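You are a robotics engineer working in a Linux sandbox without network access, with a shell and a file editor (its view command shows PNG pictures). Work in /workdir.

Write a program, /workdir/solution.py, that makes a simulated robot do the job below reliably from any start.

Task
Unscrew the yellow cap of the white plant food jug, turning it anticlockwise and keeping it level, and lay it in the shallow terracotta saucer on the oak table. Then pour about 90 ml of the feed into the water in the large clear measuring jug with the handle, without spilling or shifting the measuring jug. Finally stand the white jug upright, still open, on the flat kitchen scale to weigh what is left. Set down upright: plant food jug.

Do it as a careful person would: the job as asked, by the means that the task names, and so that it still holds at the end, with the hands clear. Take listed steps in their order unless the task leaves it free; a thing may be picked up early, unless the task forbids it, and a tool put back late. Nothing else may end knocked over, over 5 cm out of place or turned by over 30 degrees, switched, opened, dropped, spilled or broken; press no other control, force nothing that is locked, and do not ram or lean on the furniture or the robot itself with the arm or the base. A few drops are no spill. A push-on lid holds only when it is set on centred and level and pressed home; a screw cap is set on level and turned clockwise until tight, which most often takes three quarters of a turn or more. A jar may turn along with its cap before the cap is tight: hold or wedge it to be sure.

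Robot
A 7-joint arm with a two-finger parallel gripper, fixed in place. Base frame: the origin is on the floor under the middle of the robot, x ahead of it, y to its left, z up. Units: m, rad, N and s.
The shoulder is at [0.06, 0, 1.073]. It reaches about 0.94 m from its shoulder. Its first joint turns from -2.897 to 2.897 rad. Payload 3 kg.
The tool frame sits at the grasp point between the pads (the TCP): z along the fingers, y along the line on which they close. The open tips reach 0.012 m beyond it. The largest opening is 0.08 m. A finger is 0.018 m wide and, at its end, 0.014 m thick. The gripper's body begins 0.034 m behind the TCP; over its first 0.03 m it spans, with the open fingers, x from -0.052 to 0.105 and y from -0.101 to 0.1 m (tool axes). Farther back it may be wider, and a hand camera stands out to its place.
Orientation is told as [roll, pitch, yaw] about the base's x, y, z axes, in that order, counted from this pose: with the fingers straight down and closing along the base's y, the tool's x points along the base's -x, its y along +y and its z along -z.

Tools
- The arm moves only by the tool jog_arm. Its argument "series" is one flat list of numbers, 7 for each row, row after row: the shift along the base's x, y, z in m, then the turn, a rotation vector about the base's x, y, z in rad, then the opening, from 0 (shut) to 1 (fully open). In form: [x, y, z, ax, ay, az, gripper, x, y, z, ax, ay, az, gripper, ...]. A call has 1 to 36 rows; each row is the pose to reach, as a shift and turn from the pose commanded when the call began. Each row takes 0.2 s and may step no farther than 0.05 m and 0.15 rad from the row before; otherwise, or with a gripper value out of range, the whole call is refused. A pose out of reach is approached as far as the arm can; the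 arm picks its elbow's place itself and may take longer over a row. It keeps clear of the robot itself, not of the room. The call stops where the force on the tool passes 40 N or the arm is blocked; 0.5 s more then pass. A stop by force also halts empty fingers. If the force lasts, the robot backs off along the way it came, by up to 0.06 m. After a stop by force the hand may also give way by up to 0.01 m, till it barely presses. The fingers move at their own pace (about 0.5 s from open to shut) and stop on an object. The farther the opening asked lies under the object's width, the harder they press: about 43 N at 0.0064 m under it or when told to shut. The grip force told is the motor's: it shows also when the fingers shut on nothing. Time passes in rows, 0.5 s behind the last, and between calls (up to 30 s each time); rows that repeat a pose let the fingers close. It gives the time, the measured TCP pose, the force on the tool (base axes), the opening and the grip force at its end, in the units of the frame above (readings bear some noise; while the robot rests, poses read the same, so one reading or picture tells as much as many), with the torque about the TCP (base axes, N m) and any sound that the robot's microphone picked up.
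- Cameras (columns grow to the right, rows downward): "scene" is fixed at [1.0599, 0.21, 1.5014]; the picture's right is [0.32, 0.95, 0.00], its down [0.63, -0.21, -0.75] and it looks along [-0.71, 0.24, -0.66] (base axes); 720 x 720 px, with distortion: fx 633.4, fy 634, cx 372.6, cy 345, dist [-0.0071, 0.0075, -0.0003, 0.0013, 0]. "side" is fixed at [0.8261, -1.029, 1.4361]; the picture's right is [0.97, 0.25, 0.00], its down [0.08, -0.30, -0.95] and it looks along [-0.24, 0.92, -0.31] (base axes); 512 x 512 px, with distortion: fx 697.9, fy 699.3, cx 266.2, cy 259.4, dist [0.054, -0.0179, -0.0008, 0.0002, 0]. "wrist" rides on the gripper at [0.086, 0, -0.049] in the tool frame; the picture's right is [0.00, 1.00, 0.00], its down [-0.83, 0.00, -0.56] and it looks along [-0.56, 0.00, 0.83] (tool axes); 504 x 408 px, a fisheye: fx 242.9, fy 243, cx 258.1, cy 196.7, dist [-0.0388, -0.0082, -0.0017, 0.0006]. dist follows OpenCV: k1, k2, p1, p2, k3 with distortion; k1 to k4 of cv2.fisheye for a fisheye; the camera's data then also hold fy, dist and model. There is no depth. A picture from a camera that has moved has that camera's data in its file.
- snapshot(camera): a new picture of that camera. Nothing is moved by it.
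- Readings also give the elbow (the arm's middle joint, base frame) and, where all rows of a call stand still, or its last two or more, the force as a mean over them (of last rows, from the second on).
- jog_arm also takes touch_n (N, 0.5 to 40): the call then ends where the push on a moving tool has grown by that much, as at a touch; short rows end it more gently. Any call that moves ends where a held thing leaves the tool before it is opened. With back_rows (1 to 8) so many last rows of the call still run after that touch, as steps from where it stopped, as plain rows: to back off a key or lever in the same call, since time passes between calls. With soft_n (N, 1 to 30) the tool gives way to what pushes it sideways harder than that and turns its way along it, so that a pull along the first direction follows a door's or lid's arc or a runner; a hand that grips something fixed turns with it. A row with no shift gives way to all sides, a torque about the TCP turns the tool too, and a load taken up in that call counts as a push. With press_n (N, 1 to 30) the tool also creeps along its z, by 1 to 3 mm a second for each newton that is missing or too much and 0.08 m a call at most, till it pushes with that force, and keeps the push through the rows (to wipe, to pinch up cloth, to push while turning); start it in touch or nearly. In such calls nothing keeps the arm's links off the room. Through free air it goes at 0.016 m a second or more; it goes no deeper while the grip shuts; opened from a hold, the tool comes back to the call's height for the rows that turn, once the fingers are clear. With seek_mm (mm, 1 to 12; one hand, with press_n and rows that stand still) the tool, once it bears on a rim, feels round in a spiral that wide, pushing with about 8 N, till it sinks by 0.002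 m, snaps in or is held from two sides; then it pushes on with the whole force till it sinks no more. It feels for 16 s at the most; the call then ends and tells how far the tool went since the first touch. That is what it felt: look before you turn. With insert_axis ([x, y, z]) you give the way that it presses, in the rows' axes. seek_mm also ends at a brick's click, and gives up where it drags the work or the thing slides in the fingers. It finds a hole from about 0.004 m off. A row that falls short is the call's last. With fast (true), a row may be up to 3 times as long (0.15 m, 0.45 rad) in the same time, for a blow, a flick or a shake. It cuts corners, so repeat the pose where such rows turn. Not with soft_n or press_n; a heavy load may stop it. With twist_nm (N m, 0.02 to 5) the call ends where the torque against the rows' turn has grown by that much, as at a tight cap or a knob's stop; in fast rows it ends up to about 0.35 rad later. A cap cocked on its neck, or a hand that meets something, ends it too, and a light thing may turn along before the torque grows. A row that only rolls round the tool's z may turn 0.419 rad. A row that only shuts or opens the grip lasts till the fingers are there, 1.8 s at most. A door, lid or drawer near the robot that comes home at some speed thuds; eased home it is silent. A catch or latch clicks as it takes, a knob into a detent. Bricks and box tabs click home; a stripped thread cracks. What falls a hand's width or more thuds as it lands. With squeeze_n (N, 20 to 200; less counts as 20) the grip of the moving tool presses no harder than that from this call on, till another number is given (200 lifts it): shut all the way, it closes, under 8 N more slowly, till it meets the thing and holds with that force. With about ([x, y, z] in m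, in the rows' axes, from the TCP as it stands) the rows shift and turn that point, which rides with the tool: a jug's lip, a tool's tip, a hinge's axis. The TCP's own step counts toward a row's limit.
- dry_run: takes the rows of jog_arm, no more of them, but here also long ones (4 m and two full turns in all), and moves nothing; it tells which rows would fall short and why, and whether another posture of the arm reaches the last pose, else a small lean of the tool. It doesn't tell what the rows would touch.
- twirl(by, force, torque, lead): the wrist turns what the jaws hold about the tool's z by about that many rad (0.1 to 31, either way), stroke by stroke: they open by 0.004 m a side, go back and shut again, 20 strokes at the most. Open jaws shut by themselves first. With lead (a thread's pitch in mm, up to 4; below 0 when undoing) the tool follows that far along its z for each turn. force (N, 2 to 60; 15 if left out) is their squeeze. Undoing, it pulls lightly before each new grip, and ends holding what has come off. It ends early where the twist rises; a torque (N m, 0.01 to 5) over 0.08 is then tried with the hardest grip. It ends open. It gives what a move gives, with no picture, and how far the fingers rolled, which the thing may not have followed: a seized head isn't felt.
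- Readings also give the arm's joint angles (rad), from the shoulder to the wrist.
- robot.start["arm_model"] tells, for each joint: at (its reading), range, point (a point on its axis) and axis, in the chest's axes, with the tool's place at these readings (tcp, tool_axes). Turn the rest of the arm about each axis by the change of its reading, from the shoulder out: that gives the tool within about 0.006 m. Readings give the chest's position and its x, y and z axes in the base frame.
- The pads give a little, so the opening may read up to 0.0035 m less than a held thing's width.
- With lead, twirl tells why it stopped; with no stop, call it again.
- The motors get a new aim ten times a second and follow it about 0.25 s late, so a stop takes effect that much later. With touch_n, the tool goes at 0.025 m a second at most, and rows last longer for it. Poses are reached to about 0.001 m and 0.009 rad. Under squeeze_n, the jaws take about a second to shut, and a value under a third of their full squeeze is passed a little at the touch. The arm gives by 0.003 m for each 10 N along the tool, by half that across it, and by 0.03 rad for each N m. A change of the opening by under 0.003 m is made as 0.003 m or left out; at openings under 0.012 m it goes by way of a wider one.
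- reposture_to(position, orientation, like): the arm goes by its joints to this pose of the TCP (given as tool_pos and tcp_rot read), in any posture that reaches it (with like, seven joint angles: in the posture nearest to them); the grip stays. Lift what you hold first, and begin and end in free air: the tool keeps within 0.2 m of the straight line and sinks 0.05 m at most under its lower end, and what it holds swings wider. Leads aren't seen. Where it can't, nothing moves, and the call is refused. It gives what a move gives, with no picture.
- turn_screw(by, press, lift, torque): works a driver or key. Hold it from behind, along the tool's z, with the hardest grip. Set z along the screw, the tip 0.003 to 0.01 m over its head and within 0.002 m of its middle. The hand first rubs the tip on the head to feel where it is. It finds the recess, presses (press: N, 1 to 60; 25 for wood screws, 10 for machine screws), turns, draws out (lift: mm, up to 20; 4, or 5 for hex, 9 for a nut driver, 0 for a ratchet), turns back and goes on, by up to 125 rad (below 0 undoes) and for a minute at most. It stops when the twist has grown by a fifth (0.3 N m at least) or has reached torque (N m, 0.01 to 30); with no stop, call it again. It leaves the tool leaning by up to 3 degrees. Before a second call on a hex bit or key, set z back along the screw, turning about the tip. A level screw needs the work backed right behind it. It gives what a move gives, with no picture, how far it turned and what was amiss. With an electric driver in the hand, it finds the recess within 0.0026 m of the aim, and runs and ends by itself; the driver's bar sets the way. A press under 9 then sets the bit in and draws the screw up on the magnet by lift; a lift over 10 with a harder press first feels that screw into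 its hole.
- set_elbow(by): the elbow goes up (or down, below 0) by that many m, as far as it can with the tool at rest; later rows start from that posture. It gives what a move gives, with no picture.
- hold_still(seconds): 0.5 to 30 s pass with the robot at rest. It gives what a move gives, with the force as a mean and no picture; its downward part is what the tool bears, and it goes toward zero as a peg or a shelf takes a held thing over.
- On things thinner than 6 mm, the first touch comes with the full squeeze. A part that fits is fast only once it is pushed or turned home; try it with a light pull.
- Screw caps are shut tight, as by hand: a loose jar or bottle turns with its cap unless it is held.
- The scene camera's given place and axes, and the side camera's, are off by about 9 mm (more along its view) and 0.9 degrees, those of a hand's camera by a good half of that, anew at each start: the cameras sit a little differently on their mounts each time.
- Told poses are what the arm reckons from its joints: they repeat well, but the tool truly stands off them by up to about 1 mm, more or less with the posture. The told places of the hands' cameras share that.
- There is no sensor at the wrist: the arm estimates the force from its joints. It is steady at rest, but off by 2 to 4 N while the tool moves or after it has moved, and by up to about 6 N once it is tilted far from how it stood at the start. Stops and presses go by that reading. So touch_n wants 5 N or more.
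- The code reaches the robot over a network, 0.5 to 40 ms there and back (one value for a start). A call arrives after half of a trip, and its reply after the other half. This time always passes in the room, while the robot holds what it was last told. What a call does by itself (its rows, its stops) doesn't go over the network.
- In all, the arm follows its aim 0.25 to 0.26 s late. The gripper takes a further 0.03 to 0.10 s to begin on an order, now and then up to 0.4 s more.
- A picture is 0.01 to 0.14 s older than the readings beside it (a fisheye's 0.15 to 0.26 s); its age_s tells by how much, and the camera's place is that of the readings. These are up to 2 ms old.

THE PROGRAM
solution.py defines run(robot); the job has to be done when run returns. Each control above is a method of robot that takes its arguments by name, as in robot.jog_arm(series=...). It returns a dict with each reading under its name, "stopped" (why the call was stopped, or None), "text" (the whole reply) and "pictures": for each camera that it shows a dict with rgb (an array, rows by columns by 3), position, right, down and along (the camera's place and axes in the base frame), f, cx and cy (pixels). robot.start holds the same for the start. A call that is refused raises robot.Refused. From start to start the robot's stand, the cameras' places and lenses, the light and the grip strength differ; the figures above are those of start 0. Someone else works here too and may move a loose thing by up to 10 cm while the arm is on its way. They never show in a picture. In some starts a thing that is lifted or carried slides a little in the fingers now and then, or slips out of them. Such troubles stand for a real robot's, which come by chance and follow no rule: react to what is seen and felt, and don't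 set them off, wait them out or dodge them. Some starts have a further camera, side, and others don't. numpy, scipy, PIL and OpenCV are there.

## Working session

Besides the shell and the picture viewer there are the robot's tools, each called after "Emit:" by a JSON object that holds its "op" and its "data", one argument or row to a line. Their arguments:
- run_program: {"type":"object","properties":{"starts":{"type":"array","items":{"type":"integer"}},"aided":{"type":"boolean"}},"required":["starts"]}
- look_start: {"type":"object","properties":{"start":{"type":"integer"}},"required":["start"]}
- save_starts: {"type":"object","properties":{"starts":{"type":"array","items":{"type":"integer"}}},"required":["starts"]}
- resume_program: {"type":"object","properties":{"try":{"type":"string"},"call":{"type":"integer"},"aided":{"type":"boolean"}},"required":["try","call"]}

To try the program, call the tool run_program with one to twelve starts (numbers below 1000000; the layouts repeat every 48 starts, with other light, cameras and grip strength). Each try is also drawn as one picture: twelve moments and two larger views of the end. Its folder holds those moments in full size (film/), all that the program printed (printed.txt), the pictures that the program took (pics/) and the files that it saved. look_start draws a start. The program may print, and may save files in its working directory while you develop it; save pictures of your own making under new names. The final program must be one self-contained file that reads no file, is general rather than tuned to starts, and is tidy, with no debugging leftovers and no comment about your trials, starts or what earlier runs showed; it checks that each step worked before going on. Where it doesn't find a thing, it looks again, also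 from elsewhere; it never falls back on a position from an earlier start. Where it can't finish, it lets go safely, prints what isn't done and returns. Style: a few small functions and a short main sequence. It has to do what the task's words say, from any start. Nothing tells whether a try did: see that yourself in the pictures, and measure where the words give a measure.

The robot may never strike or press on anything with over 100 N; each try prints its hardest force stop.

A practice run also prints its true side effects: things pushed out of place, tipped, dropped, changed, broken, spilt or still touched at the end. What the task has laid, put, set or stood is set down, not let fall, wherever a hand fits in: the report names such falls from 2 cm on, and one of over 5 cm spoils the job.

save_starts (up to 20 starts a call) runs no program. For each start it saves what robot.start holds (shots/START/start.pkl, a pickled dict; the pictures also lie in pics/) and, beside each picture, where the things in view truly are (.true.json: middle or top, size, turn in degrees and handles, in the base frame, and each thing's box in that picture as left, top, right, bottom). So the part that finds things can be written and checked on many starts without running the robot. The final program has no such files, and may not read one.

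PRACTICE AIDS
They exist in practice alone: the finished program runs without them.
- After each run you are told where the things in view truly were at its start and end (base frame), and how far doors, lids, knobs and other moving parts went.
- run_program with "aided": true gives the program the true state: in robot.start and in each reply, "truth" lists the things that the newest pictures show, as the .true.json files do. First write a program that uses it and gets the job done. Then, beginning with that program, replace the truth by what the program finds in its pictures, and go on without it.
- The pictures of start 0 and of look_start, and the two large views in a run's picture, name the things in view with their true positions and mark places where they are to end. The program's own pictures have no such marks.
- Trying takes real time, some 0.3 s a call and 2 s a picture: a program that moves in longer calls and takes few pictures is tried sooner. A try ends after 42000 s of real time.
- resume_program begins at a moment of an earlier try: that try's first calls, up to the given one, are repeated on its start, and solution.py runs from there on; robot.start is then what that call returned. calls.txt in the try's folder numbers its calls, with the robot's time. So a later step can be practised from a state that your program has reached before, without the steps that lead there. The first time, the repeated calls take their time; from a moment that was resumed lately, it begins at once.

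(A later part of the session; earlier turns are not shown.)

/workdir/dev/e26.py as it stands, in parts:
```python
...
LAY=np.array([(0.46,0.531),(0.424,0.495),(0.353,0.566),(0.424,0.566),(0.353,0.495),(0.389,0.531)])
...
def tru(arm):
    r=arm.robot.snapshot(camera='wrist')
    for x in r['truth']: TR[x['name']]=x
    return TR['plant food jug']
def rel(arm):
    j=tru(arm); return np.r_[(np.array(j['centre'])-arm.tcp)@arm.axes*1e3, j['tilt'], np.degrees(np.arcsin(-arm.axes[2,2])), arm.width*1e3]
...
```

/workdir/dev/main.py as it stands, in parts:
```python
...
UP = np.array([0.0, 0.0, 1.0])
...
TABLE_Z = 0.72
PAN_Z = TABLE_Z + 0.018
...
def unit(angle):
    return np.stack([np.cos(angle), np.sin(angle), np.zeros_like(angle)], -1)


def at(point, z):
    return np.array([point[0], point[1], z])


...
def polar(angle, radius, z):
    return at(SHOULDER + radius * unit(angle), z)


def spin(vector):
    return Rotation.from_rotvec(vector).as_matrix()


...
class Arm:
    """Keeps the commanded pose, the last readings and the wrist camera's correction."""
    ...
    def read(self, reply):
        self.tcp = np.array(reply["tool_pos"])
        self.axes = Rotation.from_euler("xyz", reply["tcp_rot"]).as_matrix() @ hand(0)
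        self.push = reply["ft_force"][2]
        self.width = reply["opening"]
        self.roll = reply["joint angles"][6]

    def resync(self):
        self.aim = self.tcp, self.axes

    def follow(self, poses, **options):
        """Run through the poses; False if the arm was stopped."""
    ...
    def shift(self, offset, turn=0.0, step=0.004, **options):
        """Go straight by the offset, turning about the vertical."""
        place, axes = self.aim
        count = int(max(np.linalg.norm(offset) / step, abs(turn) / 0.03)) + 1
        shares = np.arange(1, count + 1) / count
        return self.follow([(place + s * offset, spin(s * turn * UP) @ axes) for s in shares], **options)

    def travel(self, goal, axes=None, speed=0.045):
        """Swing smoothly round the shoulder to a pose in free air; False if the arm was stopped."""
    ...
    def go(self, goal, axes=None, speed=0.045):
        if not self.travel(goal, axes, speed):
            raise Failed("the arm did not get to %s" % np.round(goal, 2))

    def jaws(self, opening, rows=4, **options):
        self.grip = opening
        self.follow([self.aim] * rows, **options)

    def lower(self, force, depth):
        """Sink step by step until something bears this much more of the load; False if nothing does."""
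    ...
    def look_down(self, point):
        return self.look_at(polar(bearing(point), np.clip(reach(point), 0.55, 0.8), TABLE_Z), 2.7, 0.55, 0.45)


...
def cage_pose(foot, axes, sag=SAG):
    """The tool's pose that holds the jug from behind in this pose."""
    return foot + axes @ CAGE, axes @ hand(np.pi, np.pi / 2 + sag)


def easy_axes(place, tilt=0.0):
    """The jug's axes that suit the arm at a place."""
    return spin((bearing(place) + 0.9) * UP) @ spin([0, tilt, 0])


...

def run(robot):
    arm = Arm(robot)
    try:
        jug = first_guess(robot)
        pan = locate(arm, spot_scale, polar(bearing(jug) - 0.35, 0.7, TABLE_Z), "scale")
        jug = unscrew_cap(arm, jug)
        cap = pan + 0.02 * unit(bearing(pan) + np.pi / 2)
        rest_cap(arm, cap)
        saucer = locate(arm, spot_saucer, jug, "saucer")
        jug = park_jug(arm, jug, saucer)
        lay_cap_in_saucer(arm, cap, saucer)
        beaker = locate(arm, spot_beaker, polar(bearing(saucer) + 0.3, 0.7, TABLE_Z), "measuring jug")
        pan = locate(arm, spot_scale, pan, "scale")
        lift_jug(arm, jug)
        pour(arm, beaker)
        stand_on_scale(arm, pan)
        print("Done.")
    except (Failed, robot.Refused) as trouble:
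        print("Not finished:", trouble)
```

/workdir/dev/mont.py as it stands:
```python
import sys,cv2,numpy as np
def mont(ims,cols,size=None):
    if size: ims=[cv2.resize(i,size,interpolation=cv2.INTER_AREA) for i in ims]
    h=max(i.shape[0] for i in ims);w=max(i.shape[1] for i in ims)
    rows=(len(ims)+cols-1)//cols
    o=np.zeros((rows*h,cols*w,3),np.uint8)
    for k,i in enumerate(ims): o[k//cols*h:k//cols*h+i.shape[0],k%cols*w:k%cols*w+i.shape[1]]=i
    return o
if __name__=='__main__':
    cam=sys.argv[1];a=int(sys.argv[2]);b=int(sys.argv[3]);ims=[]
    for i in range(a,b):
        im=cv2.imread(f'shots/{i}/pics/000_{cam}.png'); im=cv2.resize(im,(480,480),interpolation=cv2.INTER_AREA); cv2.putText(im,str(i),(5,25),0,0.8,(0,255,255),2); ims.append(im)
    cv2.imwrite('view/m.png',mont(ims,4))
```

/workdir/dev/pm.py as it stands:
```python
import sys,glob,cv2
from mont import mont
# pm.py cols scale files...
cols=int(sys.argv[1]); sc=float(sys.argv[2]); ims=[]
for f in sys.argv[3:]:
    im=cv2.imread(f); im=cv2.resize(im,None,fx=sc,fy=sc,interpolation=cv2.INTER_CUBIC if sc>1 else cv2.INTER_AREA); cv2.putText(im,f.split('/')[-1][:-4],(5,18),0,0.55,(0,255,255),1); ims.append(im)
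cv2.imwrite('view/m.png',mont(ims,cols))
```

Emit:
{"op": "run_program", "data": {
  "starts": [0,1,2,3,10,137],
  "aided": true
}}

```text
start 0: the program crashed; ended at 121 s after 92 calls; force stops 0; side effects: plant food is still touched; picture: runs/033_start0/film.png
truly, at the start (base frame, m): plant food jug middle [0.46, 0.531, 0.845], turned -45.0 degrees; measuring jug middle [0.235, 0.743, 0.792], turned 85.0 degrees; kitchen scale pan top [0.663, 0.38, 0.738], turned -45.0 degrees; lid middle [0.46, 0.531, 0.931], turned -45.0 degrees
truly, at the end (base frame, m): plant food jug middle [0.786, 0.247, 0.919], turned -112.0 degrees; measuring jug middle [0.235, 0.743, 0.792], turned 85.0 degrees; kitchen scale pan top [0.663, 0.38, 0.738], turned -45.0 degrees; lid middle [0.804, 0.289, 0.992], turned -112.0 degrees; kitchen scale tare button middle [0.629, 0.268, 0.739], slid to -0.0 (shut 0.0, open 0.002); kitchen scale middle [0.651, 0.368, 0.729], turned -45.0 degrees; magnifying glass middle [0.976, 0.332, 0.729], turned 47.0 degrees; wire mesh tool pot middle [1.018, 0.523, 0.769], turned -45.0 degrees; plastic plant pot middle [1.092, 0.442, 0.762], turned -45.0 degrees
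truly, parts that move: kitchen scale tare button slides from 0 (shut) to 2 (open) mm: -0 at the start, -0 to -0 on the way, -0 at the end
w12 h109 shut [-16.5  24.8   2.   12. ] lift [-22.4  20.5  12.   12. ] tilted [-16.   27.7] -4 back [-22.5  20.6  10. ] open y -1 t 3
w16 h109 shut [-15.8  25.1   0.   16.4] lift [-25.2  20.2  12.   15.6] tilted [-22.2  37.9] -7 back [-42.9  22.5  21. ] open y -1 t 3
w8 h109 shut [-15.8  25.3   0.    8.4] lift [-21.5  20.7  12.    8.6] tilted [-15.8  26.4] -3 back [-21.6  21.4  10. ] open y -6 t 3
Traceback (most recent call last):
  File "solution.py", line 735, in run
    arm.go(*cage_pose(at(place,TABLE_Z+0.1),easy_axes(place)),speed=0.04); d=rel(arm)
    ~~~~~~^^^^^^^^^^^^^^^^^^^^^^^^^^^^^^^^^^^^^^^^^^^^^^^^^^^^^^^^^^^^^^^
  File "solution.py", line 376, in go
    raise Failed("the arm did not get to %s" % np.round(goal, 2))
<run_path>.Failed: the arm did not get to [0.8 0.2 0.9]

start 1: the program crashed; ended at 20 s after 11 calls; force stops 0; side effects: plant food is still touched; picture: runs/033_start1/film.png
truly, at the start (base frame, m): plant food jug middle [0.424, 0.495, 0.845], turned -45.0 degrees; measuring jug middle [0.199, 0.708, 0.792], turned 85.0 degrees; kitchen scale pan top [0.628, 0.345, 0.738], turned -45.0 degrees; lid middle [0.424, 0.496, 0.931], turned -45.0 degrees; right work glove middle [0.442, 0.511, 0.744], turned -38.0 degrees; left work glove middle [0.407, 0.484, 0.728], turned -45.0 degrees; kitchen scale middle [0.615, 0.332, 0.729], turned -45.0 degrees; wooden dibber middle [0.506, 0.602, 0.726], turned -45.0 degrees; kitchen scale tare button middle [0.593, 0.233, 0.739], slid to -0.0 (shut 0.0, open 0.002)
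truly, at the end (base frame, m): plant food jug middle [0.592, 0.369, 0.89], turned -77.0 degrees; measuring jug middle [0.199, 0.708, 0.792], turned 85.0 degrees; kitchen scale pan top [0.628, 0.345, 0.738], turned -45.0 degrees; lid middle [0.587, 0.386, 0.974], turned -77.0 degrees; kitchen scale middle [0.615, 0.332, 0.729], turned -45.0 degrees; kitchen scale tare button middle [0.593, 0.233, 0.739], slid to -0.0 (shut 0.0, open 0.002); right work glove middle [0.442, 0.511, 0.744], turned -38.0 degrees; left work glove middle [0.407, 0.484, 0.728], turned -45.0 degrees; wooden dibber middle [0.506, 0.602, 0.726], turned -45.0 degrees; plant saucer middle [0.559, 0.7, 0.734], turned -45.0 degrees; wire mesh tool pot middle [0.983, 0.488, 0.769], turned -45.0 degrees
truly, parts that move: kitchen scale tare button slides from 0 (shut) to 2 (open) mm: -0 at the start, -0 to -0 on the way, -0 at the end
Traceback (most recent call last):
  File "solution.py", line 733, in run
    arm.go(*cage_pose(at(place,TABLE_Z+0.1),easy_axes(place)),speed=0.028)
    ~~~~~~^^^^^^^^^^^^^^^^^^^^^^^^^^^^^^^^^^^^^^^^^^^^^^^^^^^^^^^^^^^^^^^^
  File "solution.py", line 376, in go
    raise Failed("the arm did not get to %s" % np.round(goal, 2))
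<run_path>.Failed: the arm did not get to [0.7 0.1 0.9]

start 2: the program crashed; ended at 153 s after 120 calls; force stops 0; side effects: plant food is still touched; picture: runs/033_start2/film.png
truly, at the start (base frame, m): plant food jug middle [0.353, 0.566, 0.845], turned -45.0 degrees; measuring jug middle [0.128, 0.778, 0.792], turned 85.0 degrees; kitchen scale pan top [0.557, 0.416, 0.738], turned -45.0 degrees; lid middle [0.353, 0.566, 0.931], turned -45.0 degrees
truly, at the end (base frame, m): plant food jug middle [0.675, 0.285, 0.92], turned -107.0 degrees; measuring jug middle [0.128, 0.778, 0.792], turned 85.0 degrees; kitchen scale pan top [0.557, 0.416, 0.738], turned -45.0 degrees; lid middle [0.689, 0.327, 0.994], turned -107.0 degrees; kitchen scale tare button middle [0.522, 0.304, 0.739], slid to -0.0 (shut 0.0, open 0.002); kitchen scale middle [0.544, 0.403, 0.729], turned -45.0 degrees; magnifying glass middle [0.87, 0.368, 0.729], turned 47.0 degrees; wire mesh tool pot middle [0.912, 0.559, 0.769], turned -45.0 degrees; plastic plant pot middle [0.986, 0.478, 0.762], turned -45.0 degrees
truly, parts that move: kitchen scale tare button slides from 0 (shut) to 2 (open) mm: -0 at the start, -0 to -0 on the way, -0 at the end
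w8 h109 shut [-16.5  26.2   1.    8. ] lift [-19.3  22.6   9.    8. ] tilted [-15.1  27. ] -3 back [-21.4  21.6  10. ] open y -6 t 3
w12 h104 shut [-16.   26.4   0.   12.5] lift [-23.4  21.6  12.   12.8] tilted [-15.8  28.7] -5 back [-22.1  21.4  10. ] open y -1 t 3
w14 h113 shut [-18.1  26.5   0.   11.8] lift [-24.3  21.3  12.   13.4] tilted [-16.2  35. ] -12 back [-31.3  20.9  12. ] open y -10 t 4
   unstick -1 [-24.8   7.7  27.3   0. ]
w5 h109 shut [-16.   26.    0.    5.1] lift [-17.6  24.2   6.    4.8] tilted [-15.   25.8] -0 back [-20.5  21.8  10. ] open y -3 t 3
Traceback (most recent call last):
  File "solution.py", line 735, in run
    arm.go(*cage_pose(at(place,TABLE_Z+0.1),easy_axes(place)),speed=0.04); d=rel(arm)
    ~~~~~~^^^^^^^^^^^^^^^^^^^^^^^^^^^^^^^^^^^^^^^^^^^^^^^^^^^^^^^^^^^^^^^
  File "solution.py", line 376, in go
    raise Failed("the arm did not get to %s" % np.round(goal, 2))
<run_path>.Failed: the arm did not get to [0.7 0.2 0.9]

start 3: the program crashed; ended at 30 s after 14 calls; force stops 0; side effects: plant food is still touched; picture: runs/033_start3/film.png
truly, at the start (base frame, m): plant food jug middle [0.424, 0.566, 0.845], turned -45.0 degrees; measuring jug middle [0.199, 0.778, 0.792], turned 85.0 degrees; kitchen scale pan top [0.628, 0.416, 0.738], turned -45.0 degrees; lid middle [0.424, 0.566, 0.931], turned -45.0 degrees; kitchen scale tare button middle [0.593, 0.303, 0.739], slid to -0.0 (shut 0.0, open 0.002); right work glove middle [0.442, 0.582, 0.744], turned -38.0 degrees; left work glove middle [0.407, 0.555, 0.728], turned -45.0 degrees
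truly, at the end (base frame, m): plant food jug middle [0.727, 0.233, 0.896], turned -109.0 degrees; measuring jug middle [0.199, 0.778, 0.792], turned 85.0 degrees; kitchen scale pan top [0.628, 0.416, 0.738], turned -45.0 degrees; lid middle [0.734, 0.249, 0.98], turned -109.0 degrees; kitchen scale tare button middle [0.593, 0.303, 0.739], slid to -0.0 (shut 0.0, open 0.002); kitchen scale middle [0.615, 0.403, 0.729], turned -45.0 degrees; magnifying glass middle [0.94, 0.368, 0.729], turned 47.0 degrees
truly, parts that move: kitchen scale tare button slides from 0 (shut) to 2 (open) mm: -0 at the start, -0 to -0 on the way, -0 at the end
Traceback (most recent call last):
  File "solution.py", line 735, in run
    arm.go(*cage_pose(at(place,TABLE_Z+0.1),easy_axes(place)),speed=0.04); d=rel(arm)
    ~~~~~~^^^^^^^^^^^^^^^^^^^^^^^^^^^^^^^^^^^^^^^^^^^^^^^^^^^^^^^^^^^^^^^
  File "solution.py", line 376, in go
    raise Failed("the arm did not get to %s" % np.round(goal, 2))
<run_path>.Failed: the arm did not get to [0.7 0.2 0.9]

start 10: the program ran to its end; ended at 175 s after 134 calls; force stops 0; side effects: none; picture: runs/033_start10/film.png
truly, at the start (base frame, m): plant food jug middle [0.354, 0.495, 0.845], turned -45.0 degrees; measuring jug middle [0.129, 0.708, 0.792], turned 85.0 degrees; kitchen scale pan top [0.557, 0.345, 0.738], turned -45.0 degrees; lid middle [0.354, 0.496, 0.931], turned -45.0 degrees; right work glove middle [0.371, 0.511, 0.744], turned -38.0 degrees; left work glove middle [0.337, 0.484, 0.728], turned -45.0 degrees; wooden dibber middle [0.436, 0.602, 0.726], turned -45.0 degrees
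truly, at the end (base frame, m): plant food jug middle [0.655, 0.168, 0.813], turned -115.0 degrees; measuring jug middle [0.129, 0.708, 0.792], turned 85.0 degrees; kitchen scale pan top [0.557, 0.345, 0.738], turned -45.0 degrees; lid middle [0.655, 0.168, 0.899], turned -115.0 degrees; kitchen scale tare button middle [0.523, 0.233, 0.739], slid to -0.0 (shut 0.0, open 0.002); kitchen scale middle [0.544, 0.332, 0.729], turned -45.0 degrees; magnifying glass middle [0.87, 0.297, 0.729], turned 47.0 degrees
truly, parts that move: kitchen scale tare button slides from 0 (shut) to 2 (open) mm: -0 at the start, -0 to -0 on the way, -0 at the end
w14 h113 shut [-19.1  25.9   2.   14.4] lift [-23.5  21.   12.   12.4] tilted [-16.1  27.5] -3 back [-22.1  20.9  11. ] open y -10 t 3
   unstick 3 [-24.3   3.6  27.2   0. ]
w5 h109 shut [-15.9  25.7   0.    5.6] lift [-17.2  25.4   3.    5.2] tilted [-15.6  25.8] -1 back [-21.4  21.5  10. ] open y -1 t 8
w12 h109 shut [-16.   25.5   0.   12.4] lift [-23.4  21.4  12.   12.8] tilted [-16.7  28.5] -4 back [-22.4  21.2  11. ] open y -5 t 3
w16 h109 shut [-15.9  26.    0.   16.8] lift [-25.   21.3  12.   15.2] tilted [-16.3  28.5] -4 back [-25.6  21.5  11. ] open y -3 t 3
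w8 h109 shut [-16.   25.7   0.    7.6] lift [-21.1  21.1  11.    8. ] tilted [-15.9  27.2] -2 back [-21.9  21.   10. ] open y -8 t 3
   unstick 2 [-22.5   7.4  26.8   0. ]

start 137: the program crashed; ended at 57 s after 38 calls; force stops 0; side effects: plant food is still touched; picture: runs/033_start137/film.png
truly, at the start (base frame, m): plant food jug middle [0.389, 0.531, 0.845], turned -45.0 degrees; measuring jug middle [0.164, 0.743, 0.792], turned 85.0 degrees; kitchen scale pan top [0.593, 0.38, 0.738], turned -45.0 degrees; lid middle [0.389, 0.531, 0.931], turned -45.0 degrees
truly, at the end (base frame, m): plant food jug middle [0.715, 0.251, 0.919], turned -111.0 degrees; measuring jug middle [0.164, 0.743, 0.792], turned 85.0 degrees; kitchen scale pan top [0.593, 0.38, 0.738], turned -45.0 degrees; lid middle [0.731, 0.292, 0.993], turned -111.0 degrees; kitchen scale tare button middle [0.558, 0.268, 0.739], slid to -0.0 (shut 0.0, open 0.002); kitchen scale middle [0.58, 0.368, 0.729], turned -45.0 degrees; magnifying glass middle [0.905, 0.332, 0.729], turned 47.0 degrees; wire mesh tool pot middle [0.948, 0.523, 0.769], turned -45.0 degrees; plastic plant pot middle [1.022, 0.442, 0.762], turned -45.0 degrees
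truly, parts that move: kitchen scale tare button slides from 0 (shut) to 2 (open) mm: -0 at the start, -0 to -0 on the way, -0 at the end
w5 h109 shut [-18.3  26.5   2.    6.1] lift [-20.2  24.6   6.    6. ] tilted [-16.4  27.2] -0 back [-22.3  21.4  10. ] open y -3 t 4
Traceback (most recent call last):
  File "solution.py", line 735, in run
    arm.go(*cage_pose(at(place,TABLE_Z+0.1),easy_axes(place)),speed=0.04); d=rel(arm)
    ~~~~~~^^^^^^^^^^^^^^^^^^^^^^^^^^^^^^^^^^^^^^^^^^^^^^^^^^^^^^^^^^^^^^^
  File "solution.py", line 376, in go
    raise Failed("the arm did not get to %s" % np.round(goal, 2))
<run_path>.Failed: the arm did not get to [0.7 0.2 0.9]
```

```bash
cd /workdir; python - <<'E'
s=open('dev/e26.py').read()
s=s[:s.index('def run(robot)')]+'''def press(arm,F):
    f0=arm.push
    for _ in range(8):
        if not arm.shift(-0.0012*UP) or arm.push>F: break
def unstick(arm,how,side):
    p,a=arm.aim; y=side*a[:,1]; c=p+0.022*y
    if how=='press':
        press(arm,27); F=arm.push; arm.shift(0.014*y,step=0.002); arm.shift((p[2]-arm.aim[0][2])*UP); return '%.0f'%F
    if how=='roll':
        ts=np.arange(1,25)/24
        arm.follow([(c+spin(0.2*np.sin(t*6*np.pi)*a[:,2])@(p-c)+0.014*t*y,spin(0.2*np.sin(t*6*np.pi)*a[:,2])@a) for t in ts])
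    if how=='yaw':
        ts=np.arange(1,25)/24
        arm.follow([(c+spin(0.2*np.sin(t*4*np.pi)*UP)@(p-c)+0.014*t*y-0.003*np.sin(t*np.pi)*UP,spin(0.2*np.sin(t*4*np.pi)*UP)@a) for t in ts])
    if how=='again':
        arm.jaws(0.0,rows=6); arm.jaws(0.55)
    return ''
def run(robot):
    arm=Arm(robot)
    if not any(x['name']=='lid' for x in robot.start['truth']): arm.look_down(polar(0.95,0.65,TABLE_Z))
    J=np.array(tru(arm)['centre']); lay=int(np.argmin(np.linalg.norm(LAY-J[:2],axis=1)))
    place=at(J,TABLE_Z)+0.43*unit(np.radians(-45))-0.02*unit(np.radians(45))
    if lay%2: place=at(J+[0.204,-0.15,0],PAN_Z)
    hows=['press','roll','yaw','again']; hows=hows[lay%4:]+hows[:lay%4]
    for k in range(9):
        j=tru(arm); foot,axes=at(j['centre'],j['centre'][2]-0.0935), spin(np.radians(j['yaw']+180+(k%2*6-3))*UP)
        (grip,ga),ahead=cage_pose(foot,axes,sag=0.0),axes[:,0]; arm.grip=0.55
        grip=cage_pose(foot,spin(np.radians(j['yaw']+180)*UP))[0]
        if k==0: arm.go(grip-0.075*ahead+0.16*UP,spin(0.5*axes[:,1])@ga); arm.go(grip-0.045*ahead+0.06*UP,ga)
        arm.go(grip-0.03*ahead,ga,speed=0.025); arm.shift(grip+0.001*ahead-arm.tcp)
        arm.jaws(0,rows=6,squeeze_n=200); arm.shift(0.047*UP,step=0.008); b=rel(arm)
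        arm.go(*cage_pose(at(place,TABLE_Z+0.075),easy_axes(place)),speed=0.028)
        arm.go(*cage_pose(place+0.005*UP,easy_axes(place)),speed=0.03); arm.lower(13,0.035); arm.shift(-0.0015*UP)
        v=(k+lay)%3; p,a=arm.aim; t=robot.hold_still(seconds=0.5)['t']
        if v==1:
            press(arm,25); q=arm.aim
            for w in (3,6,9,12): arm.jaws(w/80,rows=1)
            arm.shift((p[2]-arm.aim[0][2])*UP)
        if v==2:
            rows=[[0,0,-0.002*np.sin(n/16*np.pi),*(0.1*np.sin(n*np.pi/2)*a[:,2]),n/80] for n in range(1,17)]
            r=robot.jog_arm(series=np.ravel(rows).tolist()); arm.read(r); arm.aim=p,a
            if r['stopped']: print(r['stopped'][:50]); arm.resync()
        arm.jaws(0.55); f=rel(arm); t=robot.hold_still(seconds=0.5)['t']-t
        print('v%d sag%.0f y%.0f t%.0f'%(v,b[3],f[1],t),end='')
        for how in hows:
            if abs(f[1])<16: break
            o=unstick(arm,how,np.sign(f[1])); f=rel(arm); print(' %s%s->%.0f'%(how,o,f[1]),end='')
        if abs(f[1])>=16: print(' STUCK'); return
        arm.shift(-0.035*at(arm.axes[:,2],0),step=0.006); arm.resync(); f=rel(arm); print(' z%.0f;'%f[2],end=' ')
        if f[2]<45: return
'''
open('dev/e27.py','w').write(s)
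E
cat dev/main.py dev/e27.py > solution.py
```

```text
(no output)
```

Emit:
{"op": "run_program", "data": {
  "starts": [0,1,2,3,4,5],
  "aided": true
}}

```text
start 0: the program ran to its end; ended at 322 s after 258 calls; force stops 0; side effects: none; picture: runs/034_start0/film.png
truly, at the start (base frame, m): plant food jug middle [0.46, 0.531, 0.845], turned -45.0 degrees; measuring jug middle [0.235, 0.743, 0.792], turned 85.0 degrees; kitchen scale pan top [0.663, 0.38, 0.738], turned -45.0 degrees; lid middle [0.46, 0.531, 0.931], turned -45.0 degrees
truly, at the end (base frame, m): plant food jug middle [0.753, 0.216, 0.813], turned -111.0 degrees; measuring jug middle [0.235, 0.743, 0.792], turned 85.0 degrees; kitchen scale pan top [0.663, 0.381, 0.738], turned -45.0 degrees; lid middle [0.753, 0.216, 0.899], turned -111.0 degrees; kitchen scale tare button middle [0.628, 0.269, 0.739], slid to -0.0 (shut 0.0, open 0.002); kitchen scale middle [0.65, 0.369, 0.729], turned -45.0 degrees; magnifying glass middle [0.976, 0.332, 0.729], turned 47.0 degrees
truly, parts that move: kitchen scale tare button slides from 0 (shut) to 2 (open) mm: -0 at the start, -0 to -0 on the way, -0 at the end
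v0 sag2 y0 t6 z61; v1 sag3 y-20 t23 press29->-19 roll->-5 z74; v2 sag3 y-18 t7 press28->-3 z76; v0 sag3 y0 t5 z60; v1 sag3 y-2 t22 z60; v2 sag3 y-19 t7 press29->-3 z80; v0 sag3 y1 t6 z60; v1 sag3 y0 t22 z60; v2 sag3 y1 t7 z61;

start 1: the program ran to its end; ended at 112 s after 79 calls; force stops 0; side effects: plant food is still touched; picture: runs/034_start1/film.png
truly, at the start (base frame, m): plant food jug middle [0.424, 0.495, 0.845], turned -45.0 degrees; measuring jug middle [0.199, 0.708, 0.792], turned 85.0 degrees; kitchen scale pan top [0.628, 0.345, 0.738], turned -45.0 degrees; lid middle [0.424, 0.496, 0.931], turned -45.0 degrees; right work glove middle [0.442, 0.511, 0.744], turned -38.0 degrees; left work glove middle [0.407, 0.484, 0.728], turned -45.0 degrees; kitchen scale middle [0.615, 0.332, 0.729], turned -45.0 degrees; wooden dibber middle [0.506, 0.602, 0.726], turned -45.0 degrees; kitchen scale tare button middle [0.593, 0.233, 0.739], slid to -0.0 (shut 0.0, open 0.002)
truly, at the end (base frame, m): plant food jug middle [0.625, 0.315, 0.831], turned -97.0 degrees; measuring jug middle [0.199, 0.708, 0.792], turned 85.0 degrees; kitchen scale pan top [0.628, 0.345, 0.738], turned -45.0 degrees; lid middle [0.625, 0.315, 0.917], turned -97.0 degrees; kitchen scale middle [0.615, 0.332, 0.729], turned -45.0 degrees; kitchen scale tare button middle [0.593, 0.233, 0.739], slid to -0.0 (shut 0.0, open 0.002); right work glove middle [0.442, 0.511, 0.744], turned -38.0 degrees; left work glove middle [0.407, 0.485, 0.728], turned -45.0 degrees; wooden dibber middle [0.506, 0.602, 0.726], turned -45.0 degrees; magnifying glass middle [0.94, 0.297, 0.729], turned 47.0 degrees; wire mesh tool pot middle [0.983, 0.488,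 0.769], turned -45.0 degrees; plant saucer middle [0.559, 0.7, 0.734], turned -45.0 degrees
truly, parts that move: kitchen scale tare button slides from 0 (shut) to 2 (open) mm: -0 at the start, -0 to -0 on the way, -0 at the end
v1 sag3 y3 t26 z59; v2 sag2 y-17 t7 roll->-11 z65; v0 sag3 y2 t7 z24;

start 2: the program ran to its end; ended at 174 s after 133 calls; force stops 0; side effects: plant food is still touched; picture: runs/034_start2/film.png
truly, at the start (base frame, m): plant food jug middle [0.353, 0.566, 0.845], turned -45.0 degrees; measuring jug middle [0.128, 0.778, 0.792], turned 85.0 degrees; kitchen scale pan top [0.557, 0.416, 0.738], turned -45.0 degrees; lid middle [0.353, 0.566, 0.931], turned -45.0 degrees
truly, at the end (base frame, m): plant food jug middle [0.586, 0.269, 0.813], turned -104.0 degrees; measuring jug middle [0.128, 0.778, 0.792], turned 85.0 degrees; kitchen scale pan top [0.547, 0.425, 0.738], turned -50.0 degrees; lid middle [0.586, 0.269, 0.899], turned -104.0 degrees; kitchen scale tare button middle [0.503, 0.316, 0.739], slid to -0.0 (shut 0.0, open 0.002); kitchen scale middle [0.533, 0.413, 0.729], turned -50.0 degrees; magnifying glass middle [0.87, 0.368, 0.729], turned 47.0 degrees; right work glove middle [0.371, 0.582, 0.744], turned -38.0 degrees; left work glove middle [0.336, 0.556, 0.728], turned -45.0 degrees; wooden dibber middle [0.435, 0.673, 0.726], turned -45.0 degrees
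truly, parts that move: kitchen scale tare button slides from 0 (shut) to 2 (open) mm: -0 at the start, -0 to -0 on the way, -0 at the end
v2 sag2 y2 t7 z62; v0 sag2 y-0 t6 z61; v1 sag1 y-1 t20 z62; v2 sag2 y5 t7 z62; v0 sag1 y-21 t5 yaw->-18 again->-21 press25->-20 roll->-18 STUCK

start 3: the program ran to its end; ended at 310 s after 241 calls; force stops 0; side effects: none; picture: runs/034_start3/film.png
truly, at the start (base frame, m): plant food jug middle [0.424, 0.566, 0.845], turned -45.0 degrees; measuring jug middle [0.199, 0.778, 0.792], turned 85.0 degrees; kitchen scale pan top [0.628, 0.416, 0.738], turned -45.0 degrees; lid middle [0.424, 0.566, 0.931], turned -45.0 degrees; kitchen scale tare button middle [0.593, 0.303, 0.739], slid to -0.0 (shut 0.0, open 0.002); right work glove middle [0.442, 0.582, 0.744], turned -38.0 degrees; left work glove middle [0.407, 0.555, 0.728], turned -45.0 degrees
truly, at the end (base frame, m): plant food jug middle [0.631, 0.421, 0.831], turned -92.0 degrees; measuring jug middle [0.199, 0.778, 0.792], turned 85.0 degrees; lid middle [0.631, 0.421, 0.917], turned -92.0 degrees; kitchen scale middle [0.615, 0.403, 0.729], turned -45.0 degrees; kitchen scale tare button middle [0.593, 0.303, 0.739], slid to -0.0 (shut 0.0, open 0.002); right work glove middle [0.442, 0.582, 0.744], turned -38.0 degrees; left work glove middle [0.407, 0.555, 0.728], turned -45.0 degrees; wooden dibber middle [0.506, 0.673, 0.726], turned -45.0 degrees; magnifying glass middle [0.94, 0.368, 0.729], turned 47.0 degrees; wire mesh tool pot middle [0.983, 0.559, 0.769], turned -45.0 degrees; plant saucer middle [0.559, 0.771, 0.734], turned -45.0 degrees
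truly, parts that move: kitchen scale tare button slides from 0 (shut) to 2 (open) mm: -0 at the start, -0 to -0 on the way, -0 at the end
v0 sag3 y0 t6 z60; v1 sag3 y0 t23 z61; v2 sag3 y-19 t7 again->1 z63; v0 sag3 y-0 t5 z60; v1 sag3 y1 t23 z62; v2 sag3 y21 t7 again->0 z63; v0 sag3 y1 t7 z60; v1 sag2 y-2 t23 z62; v2 sag3 y-19 t8 again->0 z63;

start 4: the program ran to its end; ended at 285 s after 221 calls; force stops 1, the hardest at 40 N; side effects: none; picture: runs/034_start4/film.png
truly, at the start (base frame, m): plant food jug middle [0.353, 0.495, 0.845], turned -45.0 degrees; measuring jug middle [0.128, 0.708, 0.792], turned 85.0 degrees; kitchen scale pan top [0.557, 0.345, 0.738], turned -45.0 degrees; lid middle [0.353, 0.496, 0.931], turned -45.0 degrees
truly, at the end (base frame, m): plant food jug middle [0.644, 0.179, 0.813], turned -111.0 degrees; measuring jug middle [0.128, 0.708, 0.792], turned 85.0 degrees; kitchen scale pan top [0.557, 0.345, 0.738], turned -45.0 degrees; lid middle [0.644, 0.179, 0.899], turned -111.0 degrees; kitchen scale tare button middle [0.522, 0.233, 0.739], slid to -0.0 (shut 0.0, open 0.002); kitchen scale middle [0.544, 0.333, 0.729], turned -45.0 degrees; magnifying glass middle [0.87, 0.297, 0.729], turned 47.0 degrees
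truly, parts that move: kitchen scale tare button slides from 0 (shut) to 2 (open) mm: -0 at the start, -0 to -0 on the way, -0 at the end
v1 sag2 y-1 t22 z61; v2 sag4 y-3 t7 z61; v0 sag3 y0 t6 z61; v1 sag3 y-1 t21 z62; v2 sag3 y-7 t8 z60; v0 sag4 y0 t6 z60; v1 sag3 y-2 t20 z59; v2 sag4 y1 t8 z61; v0 sag3 y0 t6 z60;

start 5: the program ran to its end; ended at 292 s after 225 calls; force stops 0; side effects: none; picture: runs/034_start5/film.png
truly, at the start (base frame, m): plant food jug middle [0.389, 0.531, 0.845], turned -45.0 degrees; measuring jug middle [0.164, 0.743, 0.792], turned 85.0 degrees; kitchen scale pan top [0.593, 0.38, 0.738], turned -45.0 degrees; lid middle [0.389, 0.531, 0.931], turned -45.0 degrees
truly, at the end (base frame, m): plant food jug middle [0.592, 0.386, 0.831], turned -93.0 degrees; measuring jug middle [0.164, 0.743, 0.792], turned 85.0 degrees; kitchen scale pan top [0.593, 0.38, 0.738], turned -45.0 degrees; lid middle [0.592, 0.386, 0.917], turned -93.0 degrees; kitchen scale middle [0.58, 0.368, 0.729], turned -45.0 degrees; kitchen scale tare button middle [0.558, 0.268, 0.739], slid to -0.0 (shut 0.0, open 0.002); right work glove middle [0.406, 0.547, 0.744], turned -38.0 degrees; left work glove middle [0.372, 0.52, 0.728], turned -45.0 degrees; wooden dibber middle [0.471, 0.638, 0.726], turned -45.0 degrees; magnifying glass middle [0.905, 0.332, 0.729], turned 47.0 degrees; wire mesh tool pot middle [0.948, 0.523, 0.769], turned -45.0 degrees; plant saucer middle [0.523, 0.735, 0.734], turned -45.0 degrees
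truly, parts that move: kitchen scale tare button slides from 0 (shut) to 2 (open) mm: -0 at the start, -0 to -0 on the way, -0 at the end
v2 sag1 y-2 t7 z62; v0 sag2 y-1 t6 z63; v1 sag1 y-1 t20 z62; v2 sag2 y-3 t8 z62; v0 sag1 y-1 t6 z62; v1 sag3 y-2 t22 z61; v2 sag1 y-2 t8 z62; v0 sag2 y-21 t5 roll->-19 yaw->-1 z78; v1 sag1 y-2 t22 z63;
```

```bash
cd /workdir; export PYTHONPATH=$PYTHONPATH:dev; ls runs/034_start1/pics | grep png | tail -4; ls runs/034_start1/film | tail -4;  python dev/pm.py 4 0.9 $(ls runs/034_start1/pics/*.png | tail -4) $(ls runs/034_start2/pics/*.png | tail -6 | head -4); tail -8 runs/034_start1/calls.txt
```

```text
073_wrist.png
079_wrist.png
093_wrist.png
096_wrist.png
08_84s.png
09_96s.png
10_102s.png
11_112s.png
72 101.6 s jog_arm
73 102.3 s jog_arm
74 103.4 s hold_still
75 109.5 s jog_arm
76 109.6 s snapshot
77 110.6 s hold_still
78 112.4 s jog_arm
79 112.4 s snapshot
```

View /workdir/view/m.png

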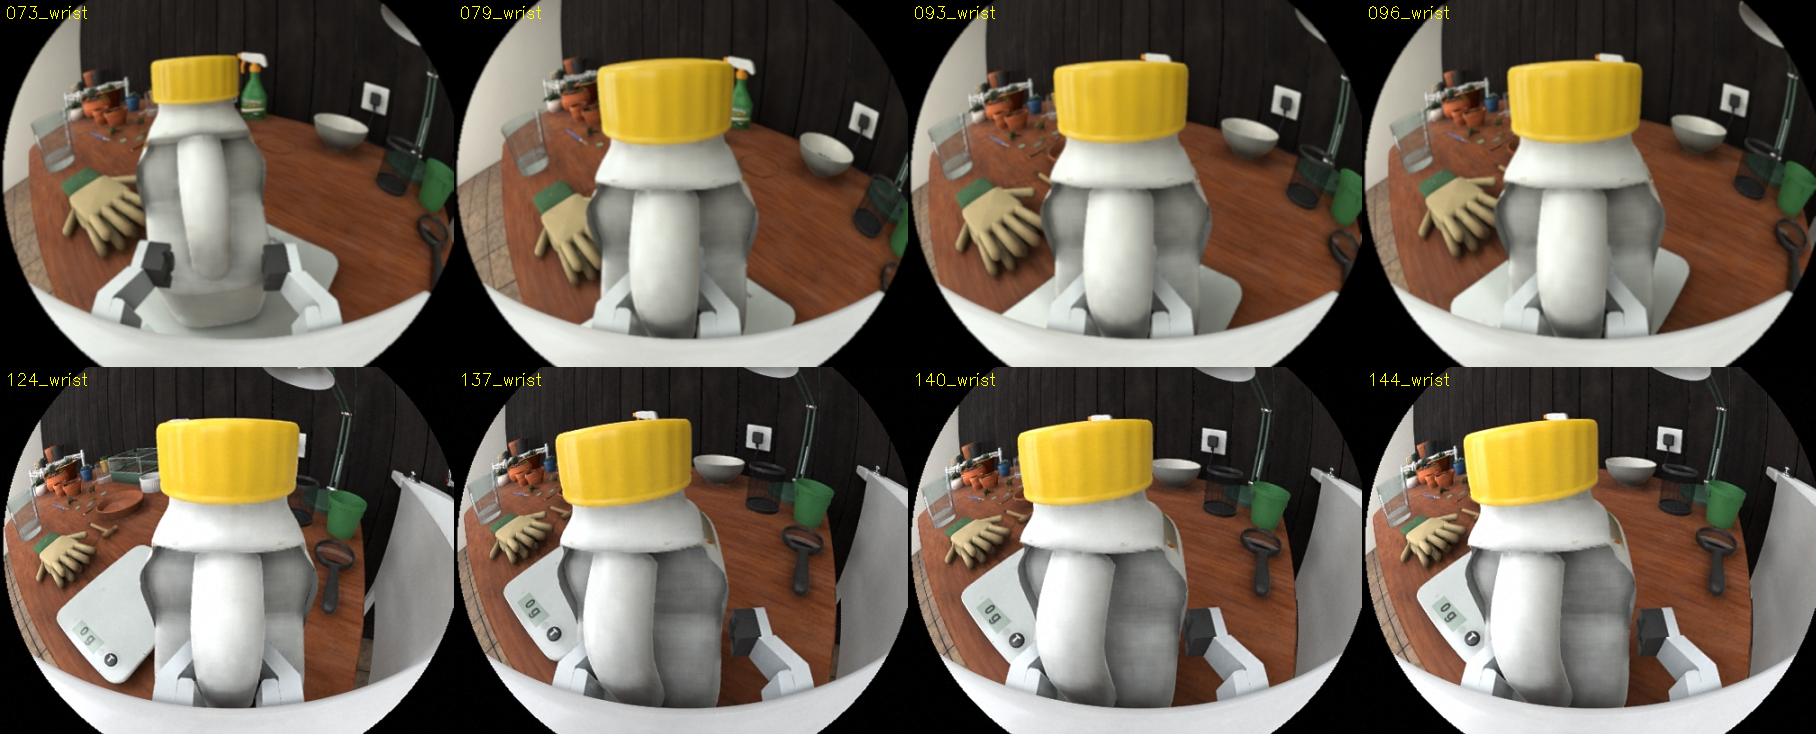

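```bash
cd /workdir; python - <<'E'
s=open('dev/e27.py').read()
s=s[:s.index('def run(robot)')]+'''V=[(0,0.0,200),(0,-0.04,200),(0,0.0,21),(3,0.0,200),(4,0.0,200),(0,0.07,200),(0,0.0,30)]
def run(robot):
    arm=Arm(robot)
    if not any(x['name']=='lid' for x in robot.start['truth']): arm.look_down(polar(0.95,0.65,TABLE_Z))
    J=np.array(tru(arm)['centre']); lay=int(np.argmin(np.linalg.norm(LAY-J[:2],axis=1)))
    place=at(J,TABLE_Z)+0.45*unit(np.radians(-45))-0.02*unit(np.radians(45))
    if lay%2: place=at(J+[0.204,-0.15,0],PAN_Z)
    for k in range(7):
        v=(k+lay)%7; w,sag,sq=V[v]
        j=tru(arm); foot,axes=at(j['centre'],j['centre'][2]-0.0935), spin(np.radians(j['yaw']+180)*UP)
        (grip,ga),ahead=cage_pose(foot,axes,sag=0.0),axes[:,0]; arm.grip=0.55
        if k==0: arm.go(grip-0.075*ahead+0.16*UP,spin(0.5*axes[:,1])@ga); arm.go(grip-0.045*ahead+0.06*UP,ga)
        arm.go(grip-0.03*ahead,ga,speed=0.025); arm.shift(grip+0.001*ahead-arm.tcp)
        arm.jaws(w/80,rows=6,squeeze_n=sq); w0=arm.width*1e3; arm.shift(0.047*UP,step=0.008); b=rel(arm)
        ok=arm.travel(*cage_pose(at(place,TABLE_Z+0.1),easy_axes(place)),speed=0.028)
        ok&=arm.travel(*cage_pose(at(place,TABLE_Z+0.18),easy_axes(place,1.05)),speed=0.04); c=rel(arm)
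        ok&=arm.travel(*cage_pose(at(place,TABLE_Z+0.1),easy_axes(place)),speed=0.04); d=rel(arm)
        arm.travel(*cage_pose(place+0.012*UP,easy_axes(place),sag),speed=0.03); arm.lower(13,0.035); arm.shift(-0.0015*UP); e=rel(arm)
        t=robot.hold_still(seconds=0.5)['t']; arm.jaws(0.55,squeeze_n=200); f=rel(arm); t=robot.hold_still(seconds=0.5)['t']-t
        print('v%d%s w%.1f/%.1f sag %.0f %.0f %.0f down %.0f/%.0f t%.1f y%.0f'%(v,'' if ok else '!',w0,d[5],b[3],c[3]-c[4],d[3],e[3],e[4],t,f[1]),end='')
        for how in ('again','again','press','yaw','again','roll'):
            if abs(f[1])<16 and f[5]>30: break
            o=unstick(arm,how if f[5]>30 else 'again',np.sign(f[1])); f=rel(arm); print(' %s%s->%.0f'%(how,o,f[1]),end='')
        if abs(f[1])>=16 or f[5]<30: print(' STUCK'); return
        arm.shift(-0.035*at(arm.axes[:,2],0),step=0.006); arm.resync(); f=rel(arm); print()
        if f[2]<45: print('follows'); return
'''
open('dev/e28.py','w').write(s)
E
cat dev/main.py dev/e28.py > solution.py
```

```text
(no output)
```

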